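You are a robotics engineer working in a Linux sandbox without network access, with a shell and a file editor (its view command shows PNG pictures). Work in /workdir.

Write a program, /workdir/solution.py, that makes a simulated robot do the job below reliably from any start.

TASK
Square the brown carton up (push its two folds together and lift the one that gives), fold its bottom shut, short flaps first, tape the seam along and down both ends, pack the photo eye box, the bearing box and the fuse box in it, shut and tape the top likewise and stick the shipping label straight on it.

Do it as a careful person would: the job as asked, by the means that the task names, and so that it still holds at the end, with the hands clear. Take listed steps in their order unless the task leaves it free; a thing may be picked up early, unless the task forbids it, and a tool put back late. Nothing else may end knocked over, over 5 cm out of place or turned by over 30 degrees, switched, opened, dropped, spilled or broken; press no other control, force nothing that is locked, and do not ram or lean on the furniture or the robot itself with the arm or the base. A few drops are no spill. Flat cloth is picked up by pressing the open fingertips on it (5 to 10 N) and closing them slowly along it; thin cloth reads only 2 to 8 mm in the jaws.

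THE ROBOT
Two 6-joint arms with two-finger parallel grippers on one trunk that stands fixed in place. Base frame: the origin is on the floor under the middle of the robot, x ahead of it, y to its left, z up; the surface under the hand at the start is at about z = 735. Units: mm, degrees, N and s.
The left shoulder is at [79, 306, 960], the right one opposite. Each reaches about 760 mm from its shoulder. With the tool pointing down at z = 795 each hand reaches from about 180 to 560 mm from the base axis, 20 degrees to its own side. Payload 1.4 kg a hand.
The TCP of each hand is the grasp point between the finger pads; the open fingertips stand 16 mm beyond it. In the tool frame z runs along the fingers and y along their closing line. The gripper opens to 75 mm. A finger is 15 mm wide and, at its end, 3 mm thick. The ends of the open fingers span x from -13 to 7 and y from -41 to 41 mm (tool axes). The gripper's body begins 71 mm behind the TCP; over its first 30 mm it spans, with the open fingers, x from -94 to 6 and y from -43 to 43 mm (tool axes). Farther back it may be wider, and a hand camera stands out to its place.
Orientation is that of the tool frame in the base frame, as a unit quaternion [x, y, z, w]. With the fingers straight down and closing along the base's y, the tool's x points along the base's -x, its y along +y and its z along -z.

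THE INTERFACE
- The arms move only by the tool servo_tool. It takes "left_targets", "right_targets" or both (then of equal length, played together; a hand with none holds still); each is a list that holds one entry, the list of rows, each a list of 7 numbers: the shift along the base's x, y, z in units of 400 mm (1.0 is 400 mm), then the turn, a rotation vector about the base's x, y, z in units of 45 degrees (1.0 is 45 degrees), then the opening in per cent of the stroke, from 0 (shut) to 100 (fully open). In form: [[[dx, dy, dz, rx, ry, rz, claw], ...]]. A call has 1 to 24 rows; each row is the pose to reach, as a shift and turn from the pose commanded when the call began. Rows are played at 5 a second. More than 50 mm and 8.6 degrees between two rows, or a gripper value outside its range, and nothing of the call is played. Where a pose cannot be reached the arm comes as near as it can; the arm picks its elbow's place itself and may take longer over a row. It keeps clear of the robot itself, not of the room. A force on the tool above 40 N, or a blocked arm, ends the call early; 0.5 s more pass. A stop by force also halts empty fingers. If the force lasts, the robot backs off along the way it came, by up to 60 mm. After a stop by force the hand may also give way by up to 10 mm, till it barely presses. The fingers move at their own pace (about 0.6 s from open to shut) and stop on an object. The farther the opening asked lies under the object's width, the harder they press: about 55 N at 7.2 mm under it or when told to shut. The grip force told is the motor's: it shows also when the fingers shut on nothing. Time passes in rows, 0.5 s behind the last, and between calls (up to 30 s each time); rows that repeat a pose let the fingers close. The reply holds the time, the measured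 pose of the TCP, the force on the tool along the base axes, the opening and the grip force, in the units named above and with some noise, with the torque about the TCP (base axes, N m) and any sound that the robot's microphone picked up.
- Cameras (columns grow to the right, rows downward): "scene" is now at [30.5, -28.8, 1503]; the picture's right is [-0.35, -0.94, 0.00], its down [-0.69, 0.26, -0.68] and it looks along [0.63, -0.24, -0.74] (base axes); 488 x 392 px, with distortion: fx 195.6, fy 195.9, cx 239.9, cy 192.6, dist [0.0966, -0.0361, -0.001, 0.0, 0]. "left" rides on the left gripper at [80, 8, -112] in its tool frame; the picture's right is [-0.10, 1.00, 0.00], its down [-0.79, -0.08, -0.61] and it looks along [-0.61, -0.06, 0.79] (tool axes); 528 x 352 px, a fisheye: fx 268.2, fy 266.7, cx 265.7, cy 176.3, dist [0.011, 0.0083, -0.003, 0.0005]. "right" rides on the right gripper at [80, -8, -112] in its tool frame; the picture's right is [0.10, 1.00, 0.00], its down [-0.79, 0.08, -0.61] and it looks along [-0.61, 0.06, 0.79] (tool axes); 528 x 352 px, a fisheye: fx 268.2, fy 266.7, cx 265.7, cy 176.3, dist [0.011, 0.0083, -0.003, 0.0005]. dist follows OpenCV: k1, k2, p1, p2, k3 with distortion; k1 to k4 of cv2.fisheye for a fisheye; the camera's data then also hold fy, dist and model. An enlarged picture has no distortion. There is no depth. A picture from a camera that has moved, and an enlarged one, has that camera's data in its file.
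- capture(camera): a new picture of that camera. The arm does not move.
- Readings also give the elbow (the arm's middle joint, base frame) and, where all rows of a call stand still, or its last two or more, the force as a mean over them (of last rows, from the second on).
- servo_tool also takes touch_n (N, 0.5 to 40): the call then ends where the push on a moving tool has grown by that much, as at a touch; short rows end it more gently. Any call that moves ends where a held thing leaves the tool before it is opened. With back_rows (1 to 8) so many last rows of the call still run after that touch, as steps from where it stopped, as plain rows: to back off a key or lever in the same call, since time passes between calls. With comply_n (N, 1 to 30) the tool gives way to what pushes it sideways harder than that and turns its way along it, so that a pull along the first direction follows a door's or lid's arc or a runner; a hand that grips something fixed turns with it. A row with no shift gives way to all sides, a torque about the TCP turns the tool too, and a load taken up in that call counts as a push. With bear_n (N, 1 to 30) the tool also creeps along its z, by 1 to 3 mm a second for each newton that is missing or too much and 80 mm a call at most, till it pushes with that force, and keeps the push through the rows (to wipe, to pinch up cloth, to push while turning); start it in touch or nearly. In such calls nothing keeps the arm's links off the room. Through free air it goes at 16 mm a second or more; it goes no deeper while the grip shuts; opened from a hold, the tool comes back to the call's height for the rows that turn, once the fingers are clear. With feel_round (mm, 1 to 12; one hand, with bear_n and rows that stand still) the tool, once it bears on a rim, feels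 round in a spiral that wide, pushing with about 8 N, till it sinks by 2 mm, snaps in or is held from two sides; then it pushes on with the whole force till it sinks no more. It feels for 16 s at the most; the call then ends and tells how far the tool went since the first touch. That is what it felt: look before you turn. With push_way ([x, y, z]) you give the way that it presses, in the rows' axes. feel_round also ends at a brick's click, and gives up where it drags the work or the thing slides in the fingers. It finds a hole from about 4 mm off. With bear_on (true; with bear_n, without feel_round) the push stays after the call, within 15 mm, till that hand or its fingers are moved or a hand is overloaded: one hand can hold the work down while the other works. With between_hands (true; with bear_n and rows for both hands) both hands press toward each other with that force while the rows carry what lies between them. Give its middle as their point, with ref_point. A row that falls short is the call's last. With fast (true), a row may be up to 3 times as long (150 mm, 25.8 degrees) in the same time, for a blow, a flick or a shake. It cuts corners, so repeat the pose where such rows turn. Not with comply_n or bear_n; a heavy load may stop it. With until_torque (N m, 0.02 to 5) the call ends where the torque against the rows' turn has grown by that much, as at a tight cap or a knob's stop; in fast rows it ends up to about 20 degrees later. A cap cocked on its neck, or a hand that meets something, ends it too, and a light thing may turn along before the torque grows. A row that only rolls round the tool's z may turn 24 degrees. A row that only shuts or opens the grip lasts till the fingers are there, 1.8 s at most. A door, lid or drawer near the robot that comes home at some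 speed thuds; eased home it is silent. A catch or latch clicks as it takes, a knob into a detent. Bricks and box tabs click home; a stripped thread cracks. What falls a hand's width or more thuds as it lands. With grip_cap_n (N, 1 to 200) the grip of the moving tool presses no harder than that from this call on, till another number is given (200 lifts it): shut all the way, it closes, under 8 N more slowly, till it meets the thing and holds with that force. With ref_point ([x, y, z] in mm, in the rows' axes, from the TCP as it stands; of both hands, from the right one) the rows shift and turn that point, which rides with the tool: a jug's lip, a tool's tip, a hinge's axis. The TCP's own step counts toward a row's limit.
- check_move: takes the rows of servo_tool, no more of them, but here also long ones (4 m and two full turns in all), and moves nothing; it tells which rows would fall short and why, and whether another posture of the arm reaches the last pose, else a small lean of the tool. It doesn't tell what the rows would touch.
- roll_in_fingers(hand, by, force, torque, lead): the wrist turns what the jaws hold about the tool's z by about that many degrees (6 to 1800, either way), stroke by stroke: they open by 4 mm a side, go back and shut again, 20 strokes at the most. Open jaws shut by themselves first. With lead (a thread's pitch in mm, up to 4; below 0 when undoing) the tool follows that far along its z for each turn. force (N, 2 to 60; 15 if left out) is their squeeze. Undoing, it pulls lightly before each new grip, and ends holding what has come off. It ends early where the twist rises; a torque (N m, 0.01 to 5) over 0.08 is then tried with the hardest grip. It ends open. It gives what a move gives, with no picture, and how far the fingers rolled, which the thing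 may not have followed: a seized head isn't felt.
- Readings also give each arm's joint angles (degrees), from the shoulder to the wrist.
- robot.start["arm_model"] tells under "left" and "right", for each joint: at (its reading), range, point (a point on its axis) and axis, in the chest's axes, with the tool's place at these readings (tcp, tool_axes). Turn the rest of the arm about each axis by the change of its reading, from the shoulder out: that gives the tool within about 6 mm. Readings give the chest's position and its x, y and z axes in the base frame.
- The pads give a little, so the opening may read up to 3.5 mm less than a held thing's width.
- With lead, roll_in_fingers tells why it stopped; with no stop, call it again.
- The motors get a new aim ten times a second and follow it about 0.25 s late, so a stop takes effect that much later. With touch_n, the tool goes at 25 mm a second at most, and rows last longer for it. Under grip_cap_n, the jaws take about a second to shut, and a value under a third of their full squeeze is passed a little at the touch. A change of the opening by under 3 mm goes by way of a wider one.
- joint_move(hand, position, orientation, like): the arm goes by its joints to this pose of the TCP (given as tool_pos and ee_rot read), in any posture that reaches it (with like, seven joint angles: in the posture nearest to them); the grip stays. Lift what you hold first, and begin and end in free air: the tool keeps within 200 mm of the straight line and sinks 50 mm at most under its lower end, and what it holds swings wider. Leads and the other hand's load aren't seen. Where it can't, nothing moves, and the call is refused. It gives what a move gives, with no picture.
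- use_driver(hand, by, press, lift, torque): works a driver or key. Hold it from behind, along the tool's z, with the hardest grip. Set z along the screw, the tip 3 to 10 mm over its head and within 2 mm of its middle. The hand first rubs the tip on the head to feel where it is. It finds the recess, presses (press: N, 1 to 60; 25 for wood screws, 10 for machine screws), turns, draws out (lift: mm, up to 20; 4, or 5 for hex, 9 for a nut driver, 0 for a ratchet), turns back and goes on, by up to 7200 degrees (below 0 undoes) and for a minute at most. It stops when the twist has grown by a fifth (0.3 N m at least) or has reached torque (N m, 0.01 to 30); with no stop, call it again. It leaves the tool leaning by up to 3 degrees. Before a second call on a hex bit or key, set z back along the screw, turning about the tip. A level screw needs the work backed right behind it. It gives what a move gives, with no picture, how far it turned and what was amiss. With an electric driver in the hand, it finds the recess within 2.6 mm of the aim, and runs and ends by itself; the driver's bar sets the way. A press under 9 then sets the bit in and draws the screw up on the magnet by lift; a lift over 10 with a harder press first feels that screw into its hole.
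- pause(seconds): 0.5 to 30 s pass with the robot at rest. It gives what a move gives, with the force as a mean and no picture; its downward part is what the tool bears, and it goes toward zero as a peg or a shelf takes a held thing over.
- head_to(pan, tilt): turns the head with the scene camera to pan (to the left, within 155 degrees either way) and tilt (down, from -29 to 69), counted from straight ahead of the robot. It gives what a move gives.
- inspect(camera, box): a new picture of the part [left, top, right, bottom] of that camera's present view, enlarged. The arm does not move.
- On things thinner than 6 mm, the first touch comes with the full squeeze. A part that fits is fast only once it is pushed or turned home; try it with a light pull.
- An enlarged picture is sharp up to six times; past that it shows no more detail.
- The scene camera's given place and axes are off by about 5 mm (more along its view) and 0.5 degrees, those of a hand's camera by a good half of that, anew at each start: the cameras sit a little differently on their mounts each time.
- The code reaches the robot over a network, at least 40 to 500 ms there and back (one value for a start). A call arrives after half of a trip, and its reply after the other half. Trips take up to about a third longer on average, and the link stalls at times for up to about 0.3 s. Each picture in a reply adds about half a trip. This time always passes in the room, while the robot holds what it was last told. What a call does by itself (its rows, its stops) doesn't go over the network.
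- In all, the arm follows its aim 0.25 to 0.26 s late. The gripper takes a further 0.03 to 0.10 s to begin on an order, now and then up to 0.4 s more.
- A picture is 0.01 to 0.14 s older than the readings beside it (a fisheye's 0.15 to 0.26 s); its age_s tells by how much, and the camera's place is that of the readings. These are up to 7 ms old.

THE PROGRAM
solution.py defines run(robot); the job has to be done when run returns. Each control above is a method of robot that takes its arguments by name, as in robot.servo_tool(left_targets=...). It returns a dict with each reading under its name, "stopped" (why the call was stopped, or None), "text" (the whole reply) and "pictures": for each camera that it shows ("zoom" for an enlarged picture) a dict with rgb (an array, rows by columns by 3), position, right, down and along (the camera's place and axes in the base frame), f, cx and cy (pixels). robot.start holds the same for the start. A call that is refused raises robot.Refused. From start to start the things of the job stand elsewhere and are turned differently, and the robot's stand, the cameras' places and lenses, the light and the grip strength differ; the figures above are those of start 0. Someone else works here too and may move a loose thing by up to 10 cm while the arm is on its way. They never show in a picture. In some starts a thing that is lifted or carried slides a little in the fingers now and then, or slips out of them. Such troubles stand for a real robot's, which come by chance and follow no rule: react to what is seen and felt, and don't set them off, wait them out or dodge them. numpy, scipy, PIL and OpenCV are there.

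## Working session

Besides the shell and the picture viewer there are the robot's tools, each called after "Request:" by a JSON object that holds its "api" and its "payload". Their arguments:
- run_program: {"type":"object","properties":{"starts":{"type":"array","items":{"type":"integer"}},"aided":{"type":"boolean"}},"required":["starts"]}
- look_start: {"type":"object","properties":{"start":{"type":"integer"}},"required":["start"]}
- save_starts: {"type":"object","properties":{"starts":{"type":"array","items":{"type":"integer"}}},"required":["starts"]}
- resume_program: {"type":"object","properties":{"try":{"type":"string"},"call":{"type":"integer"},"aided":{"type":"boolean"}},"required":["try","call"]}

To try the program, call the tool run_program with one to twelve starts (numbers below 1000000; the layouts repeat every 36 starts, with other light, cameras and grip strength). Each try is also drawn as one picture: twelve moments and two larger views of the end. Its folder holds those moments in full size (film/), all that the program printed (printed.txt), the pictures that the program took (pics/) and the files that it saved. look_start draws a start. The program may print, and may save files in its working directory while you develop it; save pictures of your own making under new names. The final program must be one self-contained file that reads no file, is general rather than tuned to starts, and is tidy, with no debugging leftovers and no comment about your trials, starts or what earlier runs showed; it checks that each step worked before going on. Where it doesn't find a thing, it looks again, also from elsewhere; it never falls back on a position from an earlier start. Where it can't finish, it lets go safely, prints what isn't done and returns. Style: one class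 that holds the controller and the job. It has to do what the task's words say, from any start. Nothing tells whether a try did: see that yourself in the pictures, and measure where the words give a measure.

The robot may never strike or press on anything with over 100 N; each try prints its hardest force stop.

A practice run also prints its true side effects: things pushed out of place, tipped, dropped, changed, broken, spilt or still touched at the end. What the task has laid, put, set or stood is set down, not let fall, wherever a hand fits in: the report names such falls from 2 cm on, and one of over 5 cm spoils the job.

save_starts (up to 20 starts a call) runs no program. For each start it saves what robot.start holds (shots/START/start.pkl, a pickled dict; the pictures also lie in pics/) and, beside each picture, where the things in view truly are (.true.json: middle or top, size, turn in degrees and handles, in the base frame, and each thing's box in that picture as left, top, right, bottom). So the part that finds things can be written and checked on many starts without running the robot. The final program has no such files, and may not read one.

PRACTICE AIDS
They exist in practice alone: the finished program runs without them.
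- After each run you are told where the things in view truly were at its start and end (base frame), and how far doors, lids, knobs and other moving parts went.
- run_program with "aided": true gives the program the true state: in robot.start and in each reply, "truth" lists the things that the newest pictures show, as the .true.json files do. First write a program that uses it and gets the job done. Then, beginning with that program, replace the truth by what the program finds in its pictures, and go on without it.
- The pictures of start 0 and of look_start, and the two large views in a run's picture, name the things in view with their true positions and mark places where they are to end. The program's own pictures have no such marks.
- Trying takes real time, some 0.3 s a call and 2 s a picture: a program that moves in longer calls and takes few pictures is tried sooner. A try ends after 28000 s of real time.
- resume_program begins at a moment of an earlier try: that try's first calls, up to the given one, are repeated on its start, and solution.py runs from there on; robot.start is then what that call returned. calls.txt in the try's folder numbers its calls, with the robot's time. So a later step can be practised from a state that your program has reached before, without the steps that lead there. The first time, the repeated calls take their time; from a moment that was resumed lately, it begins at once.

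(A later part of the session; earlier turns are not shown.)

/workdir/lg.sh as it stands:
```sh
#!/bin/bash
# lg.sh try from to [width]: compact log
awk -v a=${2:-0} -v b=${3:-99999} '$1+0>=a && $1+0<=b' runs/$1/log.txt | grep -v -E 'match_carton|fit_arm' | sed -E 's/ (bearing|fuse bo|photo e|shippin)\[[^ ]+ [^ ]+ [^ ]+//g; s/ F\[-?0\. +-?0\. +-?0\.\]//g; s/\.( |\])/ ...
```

```bash
cd /workdir; ./lg.sh 051_start26 255 383 170 | grep -v match_c | head -90
```

```text
 255 666 46 refind: photo eye box [421.7 117 166.7] true ([435.0, 112.0, 754.0], 167.0, 0)
 256 666 46 refind: bearing box [366.2 26.6 11.6] true ([379.0, 21.0, 750.0], 11.0, 0)
 257 666 52 measure: 0 [338.4 -223.5 -6.9] Bw=93 bbf=90 brown c[356, -153, 787]y-6t90 lbf=91 lw=87 rw=87
 258 666 52 refind: fuse box [309.5 145.6 34.9] true ([323.0, 140.0, 748.0], -145.0, 0)
 259 666 52 refind: photo eye box [421.7 116.9 166.7] true ([435.0, 112.0, 754.0], 167.0, 0)
 260 666 52 refind: bearing box [366.2 26.6 11.6] true ([379.0, 21.0, 750.0], 11.0, 0)
 263 687 52 r [408 125 837] e[1 -1 5] w75
 265 688 52 confirm: [6.1 -1.9 -0.2]
 266 690 52 r [405 127 757] e[2 -0 3] w75
 267 694 52 r [405 127 757] e[1 -2 2] w55
 267 694 52 let_go RuntimeError: the photo eye box is not in the fingers
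 268 696 52 l [305 500 1050] e[0 -1 1] w60
 269 698 52 r [407 125 819] e[1 -0 -4] w67
 272 709 53 ==== 9 pack the photo eye box
 273 709 53 measure: 0 [338.5 -223.3 -6.9] Bw=93 bbf=90 brown c[356, -153, 787]y-6t90 lbf=91 lw=87 rw=87
 274 709 53 refind: fuse box [309.5 145.6 34.9] true ([323.0, 140.0, 748.0], -145.0, 0)
 275 709 53 refind: photo eye box [421.9 117.7 160.9] true ([435.0, 112.0, 754.0], 161.0, 0)
 276 709 53 refind: bearing box [366.2 26.6 11.5] true ([379.0, 21.0, 750.0], 11.0, 0)
 279 722 53 r [407 122 837] e[1 -1 4] w70
 281 723 53 confirm: [6.1 -1 0 ]
 282 725 53 r [404 124 757] e[1 -0 4] w70
 283 728 53 r [404 124 757] e[1 0 3] w50
 284 731 53 r [404 124 837] e[-1 -2 -4] w50
 287 743 53 r [358 -196 825] e[-0 -1 2] w50
 288 744 53 r [358 -196 825] e[-1 -1 2] w50
 288 744 53 trim: [0 0 0] left [-0.6 -1.1 1.7]
 289 747 53 r [358 -196 770] e[1 -1 4] F[0 0 -2] w50
 290 748 53 r [358 -196 770] e[1 -0 2] w56
 291 752 53 r [355 -217 971] e[-0 1 -0] w56
 291 752 53 ==== 10 pack the bearing box
 293 755 53 measure: 0 [338.3 -223.4 -6.9] Bw=93 bbf=90 brown c[356, -153, 787]y-6t90 lbf=90 lw=87 rw=87
 294 755 53 refind: fuse box [309.4 145.7 34.9] true ([323.0, 140.0, 748.0], -145.0, 0)
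 295 755 53 refind: bearing box [366.1 26.5 11.4] true ([379.0, 21.0, 750.0], 11.0, 0)
 296 755 57 measure: 0 [338.5 -223.5 -6.9] Bw=93 bbf=90 brown c[356, -153, 787]y-6t90 lbf=90 lw=87 rw=87
 297 755 57 refind: fuse box [309.5 145.6 34.9] true ([323.0, 140.0, 748.0], -145.0, 0)
 298 755 57 refind: bearing box [366.1 26.5 11.4] true ([379.0, 21.0, 750.0], 11.0, 0)
 301 770 58 r [362 33 829] e[1 -1 2] w75
 303 771 58 confirm: [-4.1 2.3 -0 ]
 304 773 58 r [360 34 749] e[1 -1 2] w75
 305 776 58 r [360 34 749] e[1 -0 0] w63
 305 776 58 let_go RuntimeError: the bearing box is not in the fingers
 306 778 58 l [304 500 1051] e[1 -0 1] w72
 307 780 58 r [361 34 809] e[0 -4 -3] w75
 310 790 58 ==== 10 pack the bearing box
 311 790 58 measure: 0 [338.2 -223.5 -6.9] Bw=93 bbf=90 brown c[356, -153, 787]y-6t90 lbf=90 lw=87 rw=87
 312 790 58 refind: fuse box [309.5 145.6 34.9] true ([323.0, 140.0, 748.0], -145.0, 0)
 313 790 58 refind: bearing box [365.9 26.1 12.1] true ([379.0, 20.0, 750.0], 12.0, 0)
 314 790 62 measure: 0 [338.4 -223.5 -6.9] Bw=93 bbf=90 brown c[356, -153, 787]y-6t90 lbf=90 lw=87 rw=87
 315 790 62 refind: fuse box [309.5 145.6 34.9] true ([323.0, 140.0, 748.0], -145.0, 0)
 316 790 62 refind: bearing box [365.9 26.1 12.2] true ([379.0, 20.0, 750.0], 12.0, 0)
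 319 806 63 r [366 26 829] e[-2 -0 2] w75
 321 808 63 confirm: [-3.8 0.7 -0.3]
 322 810 63 r [364 26 749] e[-1 2 4] w75
 323 812 63 r [364 26 749] e[-1 1 2] w61
 323 812 63 let_go RuntimeError: the bearing box is not in the fingers
 324 814 63 l [305 500 1051] e[0 -0 0] w75
 325 816 63 r [363 27 811] e[-1 -2 -3] w73
 328 826 63 ==== 10 pack the bearing box
 329 826 63 measure: 0 [338.2 -223.5 -6.9] Bw=93 bbf=90 brown c[356, -153, 787]y-6t90 lbf=90 lw=87 rw=87
 330 826 63 refind: fuse box [309.5 145.7 34.9] true ([323.0, 140.0, 748.0], -145.0, 0)
 331 826 63 refind: bearing box [366.5 22.6 16.7] true ([379.0, 17.0, 750.0], 17.0, 0)
 334 837 63 r [364 30 829] e[-0 1 5] w73
 336 838 63 confirm: [-4 3.1 0.5]
 337 841 63 r [362 31 749] e[1 1 5] w73
 338 842 63 r [362 31 749] e[1 1 5] w73
 339 843 63 r [361 30 744] e[0 0 4] w73
 339 843 63 trim: [-1.1 -0.8 -4.5] left [-0.6 -0.8 -0.7]
 340 846 63 r [361 30 744] e[-0 -1 3] w54
 341 848 63 r [362 31 829] e[-1 -2 -3] w54
 344 858 63 r [305 -250 818] e[-1 -1 1] w54
 345 859 63 r [305 -250 818] e[-1 -1 1] w54
 345 859 63 trim: [0 0 0] left [-1.5 -0.7 1.3]
 346 862 63 r [305 -250 763] e[26 5 17] F[0 0 -2] w54
 348 862 63 HIGH bearing box q [13.7 34.4 107.1 48.3 -11.2 24.8] lag [0.3 3.5 1.5 1.2 0 0.3] local [-4.6 -22.7 45.8 -15.6 6.3 -2.5] Bw=93 bbf=90 brown c[357, -153, 787]y-
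 349 866 63 r [297 -249 763] e[32 6 16] F[0 0 -2] w54
 350 870 63 r [312 -252 763] e[28 7 14] F[0 0 -2] w54
 350 870 63 let_go RuntimeError: the bearing box does not go down
 351 872 63 l [304 500 1050] e[0 -1 1] w75
 352 876 63 r [341 -245 960] e[-1 -1 -3] w54
 356 886 63 r [362 31 829] e[0 -0 3] w54
 357 887 63 r [362 31 829] e[0 -0 3] w54
 357 887 63 trim: [0 0 0] left [0.2 0 3 ]
 358 890 63 r [362 31 749] e[-2 -1 -2] F[0 0 -2] w54
 359 892 63 r [362 31 749] e[-1 -1 -1] w75
 360 893 63 r [362 31 829] e[-1 -1 -4] w75
 362 903 63 ==== 10 pack the bearing box
 363 903 64 measure: 0 [349.6 -224.3 -6.2] Bw=93 bbf=90 brown c[366, -154, 787]y-6t90 lbf=90 lw=87 rw=87
 364 903 64 refind: fuse box [309.5 145.6 34.9] true ([323.0, 140.0, 748.0], -145.0, 0)
 365 903 64 refind: bearing box [364.8 25.2 16.9] true ([378.0, 20.0, 750.0], 17.0, 0)
 368 914 64 r [360 32 829] e[1 -2 3] w75
```

```bash
cd /workdir; ./lg.sh 051_start11 82 100 170; ./lg.sh 051_start80 76 95 170;  ./lg.sh 051_start73 285 305 170; ./lg.sh 051_start43 284 365 170 | grep -v -E 'match_c|refind|measure'
```

```text
 82 140 7 confirm: [1.1 -1 0.1]
 83 143 7 r [563 -88 749] e[3 1 6] w75
 84 144 7 r [563 -88 749] e[3 1 5] w75
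 85 145 7 r [561 -89 744] e[7 2 7] w75
 86 146 7 r [558 -90 742] e[10 5 9] w75
 87 147 7 r [554 -92 741] e[13 5 10] w75
 88 148 7 r [552 -92 740] e[15 6 13] w75
 89 150 7 r [550 -93 738] e[16 6 14] w75
 89 150 7 trim: [-13.4 -5.1 -11.1] left [2.9 0.7 2.6]
 90 154 7 r [550 -93 738] e[0 0 2] w0
 90 154 7 let_go RuntimeError: the bearing box is not in the fingers
 91 156 7 l [318 468 1042] e[-0 -1 -0] w12
 92 159 7 r [550 -93 800] e[-2 -1 -6] w12
 95 167 7 ==== 2 make room
 96 167 7 refind: photo eye box [379.4 130.3 26.9] true ([385.0, 137.0, 754.0], -153.0, 0)
 97 167 7 refind: bearing box [563.1 -154.5 42.4] true ([572.0, -146.0, 750.0], -47.0, 0)
 98 167 7 refind: fuse box [407 30.5 54.9] true ([414.0, 38.0, 748.0], 56.0, 0)
 100 175 7 r [563 -155 829] e[0 -1 2] w75
 76 124 12 refind: fuse box [376.4 74.9 3.8] true ([385.0, 72.0, 748.0], 4.0, 0)
 79 139 12 r [256 52 837] e[-0 -2 1] w70
 81 140 12 confirm: [3.2 0.4 -0.1]
 82 142 12 r [254 52 757] e[1 -0 3] w70
 83 148 12 r [254 52 757] e[-1 0 0] w0
 83 148 12 let_go RuntimeError: the photo eye box is not in the fingers
 84 150 12 l [313 497 1052] e[-0 -0 1] w12
 85 152 12 r [254 52 817] e[-2 -1 -4] w12
 89 160 12 refind: photo eye box [228 -39.4 154.5] true ([238.0, -43.0, 754.0], -25.0, 0)
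 90 160 12 refind: bearing box [400.9 247.4 56.1] true ([407.0, 243.0, 750.0], 147.0, 0)
 91 160 12 refind: fuse box [376.4 74.9 3.7] true ([385.0, 72.0, 748.0], 4.0, 0)
 93 168 13 l [228 -39 837] e[1 1 2] w70
 95 169 13 confirm: [0.7 0.4 -0.5]
 286 751 65 measure: 0 [357.2 -73.1 18 ] Bw=92 brown c[341, 1, 787]y18t90
 287 751 65 refind: bearing box [424.2 216.8 17.7] true ([434.0, 218.0, 750.0], 107.0, 0)
 288 751 65 refind: fuse box [329.4 185 44.3] true ([339.0, 186.0, 748.0], -136.0, 0)
 290 757 66 l [432 219 829] e[0 2 2] w75
 292 758 66 confirm: [-2.4 0.1 -1.5]
 293 761 66 l [431 219 749] e[0 0 2] w75
 294 766 66 l [431 219 749] e[-1 0 -1] w0
 294 766 66 let_go RuntimeError: the bearing box is not in the fingers
 295 768 66 l [430 219 808] e[-2 1 -4] w12
 296 770 66 r [286 -515 1043] e[1 0 -0] w60
 298 776 66 ==== 10 pack the bearing box
 299 776 66 measure: 0 [356.9 -73.1 18 ] Bw=92 brown c[341, 1, 787]y18t90
 286 702 69 plan left cost 9.2 option 5
 288 715 69 l [587 287 837] e[1 1 0] w74
 290 716 70 confirm: [-3 -1 -0.2]
 291 718 70 l [585 287 757] e[1 1 4] w74
 292 721 70 l [585 287 757] e[1 1 2] w55
 292 721 70 let_go RuntimeError: the photo eye box is not in the fingers
 293 723 70 l [586 287 819] e[-0 0 -4] w66
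 294 725 70 r [290 -512 1049] e[-0 2 1] w60
 296 730 70 ==== 9 pack the photo eye box
 304 730 78 plan left cost 8.6 option 5
 306 745 78 l [584 293 837] e[1 -0 3] w74
 308 746 78 confirm: [-2.7 -0.5 0 ]
 309 748 78 l [583 293 757] e[2 -0 5] w74
 310 749 78 l [583 293 757] e[2 -0 5] w74
 311 750 78 l [581 293 753] e[2 -1 4] w74
 311 750 78 trim: [-1.8 0.2 -4.4] left [0.2 -0.4 -0.6]
 312 753 78 l [581 293 753] e[3 -1 3] w57
 312 753 78 let_go RuntimeError: the photo eye box is not in the fingers
 313 755 78 l [584 291 816] e[-1 -1 -4] w69
 314 757 78 r [290 -513 1047] e[-1 1 -0] w72
 316 762 78 ==== 9 pack the photo eye box
 324 762 88 plan left cost 8.1 option 5
 326 779 89 l [581 297 837] e[-1 0 3] w75
 328 780 89 confirm: [-2.8 -1 -0.2]
 329 782 89 l [580 296 757] e[2 1 4] w75
 330 785 89 l [580 296 757] e[1 -0 2] w55
 330 785 89 let_go RuntimeError: the photo eye box is not in the fingers
 331 787 89 l [581 296 819] e[-3 1 -6] w66
 332 790 89 r [289 -513 1046] e[0 2 -1] w75
 334 794 89 ==== 9 pack the photo eye box
 344 808 97 l [582 297 837] e[-0 -0 2] w70
 346 809 97 confirm: [-3 -0.6 0.1]
 347 812 97 l [580 297 757] e[3 1 4] w70
 348 815 97 l [580 297 757] e[1 1 1] w49
 349 817 97 l [580 297 837] e[-1 -0 -4] w49
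 351 826 97 l [365 5 824] e[-0 -0 2] w49
 352 826 97 l [365 5 824] e[-0 -0 2] w49
 352 826 97 trim: [0 0 0] left [-0.1 -0.5 2.1]
 353 829 97 l [365 5 769] e[-1 -2 7] F[0 0 -2] w49
 354 830 97 l [365 5 769] e[-0 -2 6] w56
 355 834 97 l [371 -7 968] e[0 -1 -2] w56
 355 834 97 ==== 10 pack the bearing box
 361 845 97 l [559 213 829] e[-1 1 1] w75
 363 846 97 confirm: [1.3 1.3 -0.8]
 364 848 97 l [560 212 749] e[5 -0 15] w75
 364 848 97 let_go RuntimeError: the hand did not get round the bearing box
 365 851 97 l [564 212 824] e[-0 -0 -4] w75
```

```bash
cd /workdir; for s in 27 26 19 11 3 34 41 43 45 50 59 36; do grep -E 'not in the fingers' runs/046_start$s/log.txt | cut -c1-100 | sed "s/^/$s /"; done
```

```text
3   82  141    7 let_go RuntimeError: the bearing box is not in the fingers
```

```bash
cd /workdir; ./lg.sh 051_start27 118 182 150 | grep -v -E 'match_c|refind'; echo; ./lg.sh 051_start73 372 530 150 | grep -v -E 'match_c|refind'
```

```text
 118 236 14 measure: 0 [387.1 -265.4 -102.1] Bw=178 brown c[390, -276, 737]y-102t0 lw=2
 118 236 19 slide [387.1 -265.4 -102.1] -> [344.4 -269.9 -89.5]
 122 258 20 l [246 -189 794] e[1 4 -5] w0 | r [444 -501 794] e[1 3 -3] w0
 125 266 21 measure: 0 [352.7 -264.6 -88.7] Bw=178 brown c[356, -275, 737]y-89t0 lw=2
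 125 266 26 slide [352.7 -264.6 -88.7] -> [344.4 -269.9 -89.5]
 129 287 27 l [246 -189 794] e[2 2 -3] w0 | r [444 -501 794] e[-2 3 -3] w0
 132 296 27 measure: 0 [352 -264.9 -88.6] Bw=178 brown c[355, -275, 737]y-89t0 lw=2
 132 296 32 plan left cost 19.3 option 23
 132 296 32 plan right cost 27.7 option 21
 135 311 32 l [349 -135 744] e[-1 0 3] w0 | r [359 -545 744] e[0 -2 1] w0
 136 314 32 l [349 -135 736] e[-4 2 2] F[0 0 -2] w0 | r [359 -545 736] e[-1 -2 4] F[0 0 -2] w0
 137 316 33 STOP servo_tool stopped in row 5 (left hand): the force on the tool passed its limit at 40 N
 139 317 33 let_go RuntimeError: stopped in row 5 (left hand): the force on the tool passed its limit at 40 N
 140 319 33 l [352 -141 802] e[0 -1 -2] w12
 141 321 33 r [357 -545 799] e[-0 3 -3] w12
 144 333 33 ==== 3 square the carton up
 145 333 33 measure_corner: 2.2 [352.2 -265.1 -88.6] Bw=178 brown c[355, -275, 737]y-89t0 lw=2
 145 333 38 slide [352.2 -265.1 -88.6] -> [348.4 -267.5 -90.8]
 149 354 40 l [252 -184 794] e[0 0 -5] w0 | r [443 -501 794] e[-2 3 -3] w0
 152 362 40 measure: 0 [352 -264.7 -89.5] Bw=178 brown c[355, -275, 737]y-90t0 lw=2
 152 362 45 slide [352 -264.7 -89.5] -> [348.8 -266.6 -90.8]
 156 383 47 l [252 -183 794] e[-0 1 -4] w0 | r [444 -500 794] e[-2 3 -3] w0
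 159 391 47 measure: 0 [351.9 -264.6 -89.6] Bw=178 brown c[355, -275, 737]y-90t0 lw=2
 159 391 51 slide [351.9 -264.6 -89.6] -> [348.8 -266.6 -90.8]
 163 414 53 l [252 -183 794] e[0 2 -4] w0 | r [444 -500 794] e[-2 2 -2] w0
 166 422 53 measure: 0 [351.9 -265.3 -89.7] Bw=178 brown c[355, -275, 737]y-90t0 lw=2
 166 422 58 slide [351.9 -265.3 -89.7] -> [343.8 -267.4 -90 ]
 170 442 59 l [246 -185 794] e[1 3 -6] w0 | r [442 -499 794] e[-2 2 -3] w0
 173 450 60 measure: 0 [351.4 -265.3 -89.9] Bw=178 brown c[354, -275, 737]y-90t0 lw=2
 173 450 65 plan left cost 23.0 option 35
 173 450 65 plan right cost 27.8 option 21
 176 465 65 l [351 -135 744] e[0 0 3] w0 | r [352 -545 744] e[1 -2 1] w0
 177 468 65 l [351 -135 736] e[-3 4 -0] F[0 0 -2] w0 | r [352 -545 736] e[-1 -2 0] F[0 0 -2] w0
 178 470 65 STOP servo_tool stopped in row 6 (left hand): the force on the tool passed its limit at 40 N
 181 473 65 l [351 -155 736] e[0 6 -0] F[0 0 -1] w0 | r [352 -545 744] e[-1 1 -1] w0
 182 474 65 r [352 -521 744] e[4 -12 -2] w0

 373 956 73 r [428 -109 881] e[0 0 3] w31
 374 959 73 r [428 -109 881] e[1 -0 1] w3
 375 963 73 r [443 -227 881] e[-1 -4 1] F[-0 -1 0] w3
 376 965 73 r [443 -227 881] e[-1 -2 1] w30
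 377 966 73 r [443 -227 941] e[-1 -1 -3] w30
 379 970 73 measure: 0 [431.9 -150.8 4 ] Bw=92 bbf=90 brown c[436, -73, 787]y4t90 lbf=90 ltf=81 lw=88
 379 970 75 haul [431.9 -150.8 4 ] -> [440.5 -150 1.6]
 379 970 75 squeeze half 78 [431.9 -150.8 4 ] -> [440.5 -150 1.6]
 382 984 75 l [425 -55 789] e[0 2 1] w48 | r [439 -247 789] e[-0 -1 2] w48
 383 986 75 l [426 -72 789] e[0 2 2] F[0 -7 0] w48 | r [437 -230 789] e[-1 -2 -3] F[-0 7 0] w48
 384 990 75 l [438 -71 789] e[1 2 2] F[0 -7 0] w48 | r [443 -229 789] e[0 -2 -3] F[-0 7 0] w48
 385 994 75 l [437 -22 859] e[-1 -1 -2] w48 | r [444 -278 859] e[-0 2 -2] w48
 388 1001 75 measure: 0 [441.5 -149.9 1.8] Bw=92 bbf=90 brown c[449, -72, 787]y2t90 ltf=81 lw=88
 391 1012 77 l [439 -62 895] e[1 2 2] w0 | r [444 -238 895] e[-0 1 -1] w0
 393 1018 77 l [441 -128 846] e[3 44 -10] F[0 -0 -7] w0 | r [442 -172 846] e[-1 -10 -7] F[-0 0 -7] w0
 393 1018 77 let_go RuntimeError: the long flaps do not shut
 394 1021 77 l [444 -84 960] e[-12 11 -25] w12
 395 1024 77 r [441 -183 960] e[1 1 -2] w12
 398 1036 77 ==== 13 fold the long flaps and tape the seam of the top
 399 1036 77 measure: 1 [443.2 -161.8 2.4] Bw=92 bbf=90 brown c[451, -84, 787]y3t90 btf=51 lbf=90 ltf=86 lw=88
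 401 1040 77 gun grip [-37.3 -18 -16.9] tilt 21 cost 0.0
 401 1040 77 gun grip [-37.3 -18 -16.9] tilt 21 cost 0.0
 401 1040 79 haul [443.2 -161.8 2.4] -> [441.8 -149.4 1.9]
 401 1040 79 squeeze half 78 [443.2 -161.8 2.4] -> [441.8 -149.4 1.9]
 404 1052 80 l [439 -65 789] e[-0 1 3] w48 | r [447 -258 789] e[-0 -1 0] w48
 405 1055 80 l [440 -82 789] e[0 2 2] F[0 -7 0] w48 | r [447 -241 789] e[-2 -2 -4] F[-0 7 0] w48
 406 1058 80 l [439 -70 789] e[2 -2 2] F[0 -7 0] w48 | r [444 -229 789] e[0 -6 -3] F[-0 7 0] w48
 407 1062 80 l [438 -21 859] e[-0 -0 -3] w48 | r [446 -278 859] e[-1 2 -3] w48
 410 1069 80 measure: 0 [444.3 -152.5 2 ] Bw=92 bbf=90 brown c[452, -74, 787]y2t90 btf=51 lbf=90 ltf=86 lw=88
 410 1069 81 haul [444.3 -152.5 2 ] -> [435.2 -141.4 3.3]
 410 1069 82 squeeze half 78 [444.3 -152.5 2 ] -> [435.2 -141.4 3.3]
 413 1082 82 l [441 -56 789] e[-0 0 0] w48 | r [448 -249 789] e[1 -1 2] w48
 414 1084 82 l [442 -73 789] e[-0 2 1] F[0 -7 0] w48 | r [447 -232 789] e[-1 -2 -3] F[-0 7 0] w48
 415 1088 82 l [431 -62 789] e[2 -1 1] F[0 -7 0] w48 | r [440 -221 789] e[1 -4 -3] F[-0 7 0] w48
 416 1092 82 l [428 -13 859] e[1 -2 -1] w48 | r [443 -270 859] e[-0 2 -2] w48
 419 1100 82 measure: 0 [437.8 -143.3 3.1] Bw=92 bbf=90 brown c[444, -65, 787]y3t90 btf=51 ltf=86 lw=88
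 422 1110 84 l [433 -55 895] e[-2 2 1] w0 | r [443 -232 895] e[-0 0 -1] w0
 424 1117 84 l [437 -121 846] e[-14 17 -9] F[0 -0 -7] w0 | r [439 -165 846] e[-6 -1 -14] F[-0 0 -8] w0
 427 1135 84 l [393 -151 844] e[-1 15 -5] F[0 0 -15] w44
 428 1137 84 r [442 -221 923] e[-1 1 -4] w0
 428 1137 84 gun grip [-37.3 -18 -16.9] tilt 21 cost 0.0
 430 1143 84 r [322 -652 847] e[2 1 3] w52
 432 1144 84 confirm: [0.1 -1.5 -0.3]
 433 1147 84 r [322 -652 747] e[2 -3 12] w52
 434 1148 84 r [322 -652 747] e[3 -3 12] w52
 435 1150 84 r [320 -650 736] e[9 -8 23] w52
 436 1151 84 r [314 -646 727] e[15 -13 33] w52
 437 1153 84 r [309 -641 718] e[22 -18 42] w52
 438 1154 84 r [304 -637 715] e[27 -23 45] w52
 439 1155 84 r [299 -633 715] e[33 -27 46] w51
 439 1155 84 trim: [-26.7 22.3 -32 ] left [9.9 -8.4 13.6]
 439 1155 84 let_go RuntimeError: the hand did not get round the tape gun
 440 1159 84 l [392 -136 899] e[1 1 -3] w55
 441 1162 84 r [332 -661 821] e[-1 1 -3] w63
 444 1172 84 ==== 13 fold the long flaps and tape the seam of the top
 445 1172 84 measure: 1 [431.6 -169.8 -6.8] Bw=92 bbf=90 brown c[452, -92, 787]y-7t90 btf=51 lbf=90 ltf=86 lw=88 rtf=91
 447 1176 84 gun grip [-37.3 -18 -16.9] tilt 21 cost 0.0
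 447 1176 84 gun grip [-37.3 -18 -16.9] tilt 21 cost 0.0
 447 1176 86 haul [431.6 -169.8 -6.8] -> [433.4 -143.1 3.5]
 447 1176 86 squeeze half 78 [431.6 -169.8 -6.8] -> [433.4 -143.1 3.5]
 450 1190 86 l [443 -74 789] e[-0 2 0] w48 | r [420 -266 789] e[2 -2 3] w48
 451 1193 86 l [441 -91 789] e[-3 -1 1] F[-1 -7 0] w48 | r [422 -249 789] e[6 -7 4] F[1 7 0] w48
 452 1196 86 l [429 -64 789] e[-1 -3 1] F[0 -7 0] w48 | r [438 -222 789] e[8 -8 3] F[-0 7 0] w48
 453 1200 86 l [426 -15 859] e[0 -1 -1] w48 | r [441 -271 859] e[-0 1 -2] w48
 456 1209 87 measure: 0 [434.8 -148.4 6.7] Bw=92 bbf=90 brown c[437, -71, 787]y7t90 btf=51 lbf=90 ltf=86 lw=88
 456 1209 88 haul [434.8 -148.4 6.7] -> [435.1 -136.4 3.9]
 456 1209 88 squeeze half 78 [434.8 -148.4 6.7] -> [435.1 -136.4 3.9]
 459 1221 89 l [424 -53 789] e[-1 -0 1] w48 | r [446 -244 789] e[1 -1 1] w48
 460 1224 89 l [426 -69 789] e[0 2 2] F[1 -7 0] w48 | r [444 -227 789] e[-1 -2 -3] F[-1 7 0] w48
 461 1227 89 l [430 -57 789] e[2 -1 2] F[0 -7 0] w48 | r [441 -216 789] e[1 -4 -2] F[-0 7 0] w48
 462 1231 89 l [426 -8 859] e[0 -1 -1] w48 | r [444 -264 859] e[-1 2 -2] w48
 465 1240 89 measure: 0 [437.5 -138.4 4.2] Bw=92 brown c[443, -61, 787]y4t90 btf=51 ltf=86 lw=88
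 465 1240 91 haul [437.5 -138.4 4.2] -> [435.8 -133.1 4.2]
 465 1240 91 squeeze half 78 [437.5 -138.4 4.2] -> [435.8 -133.1 4.2]
 468 1252 91 l [430 -42 789] e[0 1 2] w48 | r [444 -235 789] e[1 -2 1] w48
 469 1255 91 l [432 -59 789] e[1 1 2] F[1 -7 0] w48 | r [443 -218 789] e[2 -2 2] F[-1 7 0] w48
 470 1259 91 l [430 -54 789] e[2 -2 2] F[1 -7 0] w48 | r [442 -212 789] e[3 -5 2] F[-1 7 0] w48
 471 1262 91 l [426 -5 859] e[0 -1 -1] w48 | r [445 -261 859] e[-1 2 -1] w48
 474 1271 91 measure: 0 [437 -136.3 4.4] Bw=92 brown c[442, -58, 787]y4t90 btf=51 ltf=86 lw=88
 477 1281 93 l [430 -48 895] e[0 1 2] w0 | r [444 -224 895] e[0 0 -1] w0
 479 1288 93 l [435 -114 846] e[-5 14 -9] F[0 -0 -7] w0 | r [439 -158 846] e[-1 -3 -16] F[-0 0 -8] w0
 482 1305 93 l [393 -145 844] e[8 0 19] F[0 0 -15] w41
 482 1305 93 let_go RuntimeError: the long flaps do not lie flat
 483 1309 93 l [400 -144 923] e[4 4 -3] w53
 484 1312 93 r [436 -163 889] e[-2 2 -2] w12
 487 1322 93 ==== 13 fold the long flaps and tape the seam of the top
 488 1322 94 measure: 3 [440 -182 -0.7] Bw=92 bbf=90 brown c[452, -104, 787]y-1t90 btf=53 ftf=38 lbf=90 ltf=88 lw=88 rtf=91
 490 1326 94 gun grip [-37.3 -18 -16.9] tilt 21 cost 0.0
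 490 1326 94 gun grip [-37.3 -18 -16.9] tilt 21 cost 0.0
 490 1326 95 haul [440 -182 -0.7] -> [446.3 -157.7 0.6]
 490 1326 95 squeeze half 78 [440 -182 -0.7] -> [446.3 -157.7 0.6]
 493 1340 95 l [441 -86 789] e[-0 1 1] w48 | r [439 -278 789] e[0 -2 1] w48
 494 1343 95 l [441 -103 789] e[-0 1 2] F[-0 -7 0] w48 | r [439 -261 789] e[-1 -2 -3] F[0 7 0] w48
 495 1346 95 l [446 -78 789] e[2 -1 2] F[0 -7 0] w48 | r [447 -237 789] e[1 -4 -2] F[-0 7 0] w48
 496 1350 96 l [445 -29 859] e[0 -1 -1] w48 | r [448 -286 859] e[0 2 -2] w48
 499 1359 96 measure: 0 [448.9 -159.9 0.6] Bw=92 bbf=90 brown c[459, -82, 787]y0t90 btf=53 lbf=90 ltf=88 lw=88
 499 1359 98 haul [448.9 -159.9 0.6] -> [440.1 -139.3 3.3]
 499 1359 98 squeeze half 78 [448.9 -159.9 0.6] -> [440.1 -139.3 3.3]
 502 1371 98 l [448 -63 789] e[-1 2 2] w48 | r [450 -256 789] e[2 -2 1] w48
 503 1374 98 l [448 -80 789] e[-1 1 2] F[0 -7 0] w48 | r [450 -239 789] e[2 -2 2] F[-0 7 0] w48
 504 1377 98 l [436 -60 789] e[2 -1 2] F[0 -7 0] w48 | r [445 -219 789] e[4 -4 2] F[-0 7 0] w48
 505 1381 98 l [433 -11 859] e[-1 -0 -3] w48 | r [447 -268 859] e[-1 1 -1] w48
 508 1388 98 measure: 0 [442.2 -141.6 3.1] Bw=92 brown c[449, -64, 787]y3t90 btf=53 ltf=88 lw=88
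 511 1399 100 l [437 -53 895] e[-1 1 4] w0 | r [447 -230 895] e[1 -0 -2] w0
 512 1405 100 l [441 -120 846] e[2 -1 -5] F[0 -0 -8] w0 | r [443 -164 846] e[-5 -3 -7] F[-0 0 -8] w0
 515 1422 100 l [398 -149 844] e[-6 11 1] F[0 0 -15] w41
 516 1424 101 r [446 -219 923] e[0 -0 -4] w0
 516 1424 101 gun grip [-37.3 -18 -16.9] tilt 21 cost 0.0
 518 1429 101 r [327 -652 847] e[0 1 1] w52
 520 1431 101 confirm: [-0.3 -1.3 -0.4]
 521 1434 101 r [327 -653 747] e[1 -1 8] w52
 522 1435 101 r [327 -653 747] e[1 -1 8] w52
 523 1436 101 r [325 -651 740] e[0 -0 4] w52
 523 1436 101 trim: [-1.1 1.3 -7.1] left [-1 1.1 -3.1]
 524 1438 101 r [325 -651 740] e[-0 -1 4] w22
 526 1441 101 r [327 -653 847] e[0 0 -3] w22
 526 1441 101 plan right cost 14.8 option 0
 529 1451 101 r [569 -118 973] e[-1 0 2] w22
```

```bash
cd /workdir; grep -n 'BOXES =' -A4 src/c_shapes.py; grep -c push_box runs/051_start*/log.txt | tr '\n' ' '; cat dev.py | head -50; ls runs/051_start84 runs/051_start84/film
```

```text
8:BOXES = {'photo eye box': Box('blue', 98., 48., 38., 1., (0, 36)),
9-         'bearing box': Box('green', 54., 54., 30., 2.2, (-38, -35)),
10-         'fuse box': Box('yellow', 66., 40., 26., .5, (39, -33))}
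11-LABEL_LENGTH, LABEL_WIDTH, FEEDER_HEIGHT = 114., 76., 75.
12-
l ~4 segments. joint_move tiny move = exact resync (0.8s)
runs/051_start104/log.txt:0 runs/051_start11/log.txt:0 runs/051_start26/log.txt:0 runs/051_start27/log.txt:0 runs/051_start3/log.txt:0 runs/051_start34/log.txt:0 runs/051_start43/log.txt:0 runs/051_start73/log.txt:0 runs/051_start76/log.txt:0 runs/051_start80/log.txt:0 runs/051_start84/log.txt:0 runs/051_start88/log.txt:0 import glob,json,pickle,time,sys,os
os.environ.setdefault('OMP_NUM_THREADS','1'); os.environ.setdefault('OPENBLAS_NUM_THREADS','1')
_all=f'/tmp/all_{os.getpid()}.py'
open(_all,'w').write(''.join(open(f).read() for f in sorted(glob.glob('/workdir/src/*.py'))))
exec(compile(open(_all).read(),_all,'exec'))
np.set_printoptions(precision=1,suppress=True,linewidth=200)
def load(f):
    c=json.load(open(f[:-4]+'.json')); c['rgb']=cv2.imread(f)[...,::-1].copy(); return c
def draw(view,shape,im=None,col=(0,255,0),s=1):
    if im is None: im=cv2.resize(np.ascontiguousarray(view['rgb'][...,::-1]),None,fx=s,fy=s,interpolation=cv2.INTER_CUBIC)
    for c,V in shape:
        r=(project(view,outline(view,V,10)@V)+.5)*s-.5
        cv2.polylines(im,[np.round(r*16).astype(np.int32)],True,col,1,cv2.LINE_AA,4)
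    return im
def tile(ims,cols,f='v/m.png'):
    h=max(i.shape[0] for i in ims);w=max(i.shape[1] for i in ims)
    ims=[np.pad(i,((0,h-i.shape[0]),(0,w-i.shape[1]),(0,0))) for i in ims]; ims+=[ims[0]*0]*(-len(ims)%cols)
    cv2.imwrite(f,np.vstack([np.hstack(ims[i:i+cols]) for i in range(0,len(ims),cols)]))
def tp(t,dyaw=0): return np.array([*t['centre'][:2],t['yaw']+dyaw])
class _U(pickle.Unpickler):
    def find_class(s,m,n):
        return globals()[n] if n in globals() and not m.startswith('numpy') and m!='builtins' else super().find_class(m,n)
def job_at(run,call):
    k,st=_U(open(f'/workdir/runs/{run}/state_{call}.pkl','rb')).load()
    j=Packer.__new__(Packer); j.__dict__.update({'gun_home':None,**st},loads=dict.fromkeys(SIDE,EMPTY),returns={},homes={},adrift=set()); j.boxes={n:Box(*st.get('boxes',BOXES)[n]) for n in BOXES}; return j
def zoom_at(run,call):
    """the zoom picture of this inspect call"""
    calls=[int(l.split()[0]) for l in open(f'/workdir/runs/{run}/calls.txt') if 'inspect' in l]
    return sorted(glob.glob(f'/workdir/runs/{run}/pics/*zoom.png'))[calls.index(call)]
def zoom_after(run,call):
    return zoom_at(run,min(int(l.split()[0]) for l in open(f'/workdir/runs/{run}/calls.txt') if 'inspect' in l and int(l.split()[0])>call))
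def pic_at(run,call):
    """the picture of this capture or inspect call"""
    calls=[int(l.split()[0]) for l in open(f'/workdir/runs/{run}/calls.txt') if 'inspect' in l or 'capture' in l]
    fs=[f for f in sorted(glob.glob(f'/workdir/runs/{run}/pics/*.png')) if not os.path.basename(f).startswith('000')]
    return fs[calls.index(call)]
def caps(run,a,b,kind='capture'):
    return [int(l.split()[0]) for l in open(f'/workdir/runs/{run}/calls.txt') if kind in l and a<=int(l.split()[0])<=b]
runs/051_start84:
calls.txt
film
film.png
log.txt
pics
printed.txt
solution.py
state_0.pkl
state_13.pkl
state_135.pkl
state_146.pkl
state_157.pkl
state_226.pkl
state_236.pkl
state_246.pkl
state_297.pkl
state_315.pkl
state_337.pkl
state_361.pkl
state_431.pkl
state_452.pkl
state_71.pkl

runs/051_start84/film:
00_0s.png
01_34s.png
02_74s.png
03_113s.png
04_169s.png
05_245s.png
06_409s.png
07_570s.png
08_748s.png
09_879s.png
10_1029s.png
11_1137s.png
```

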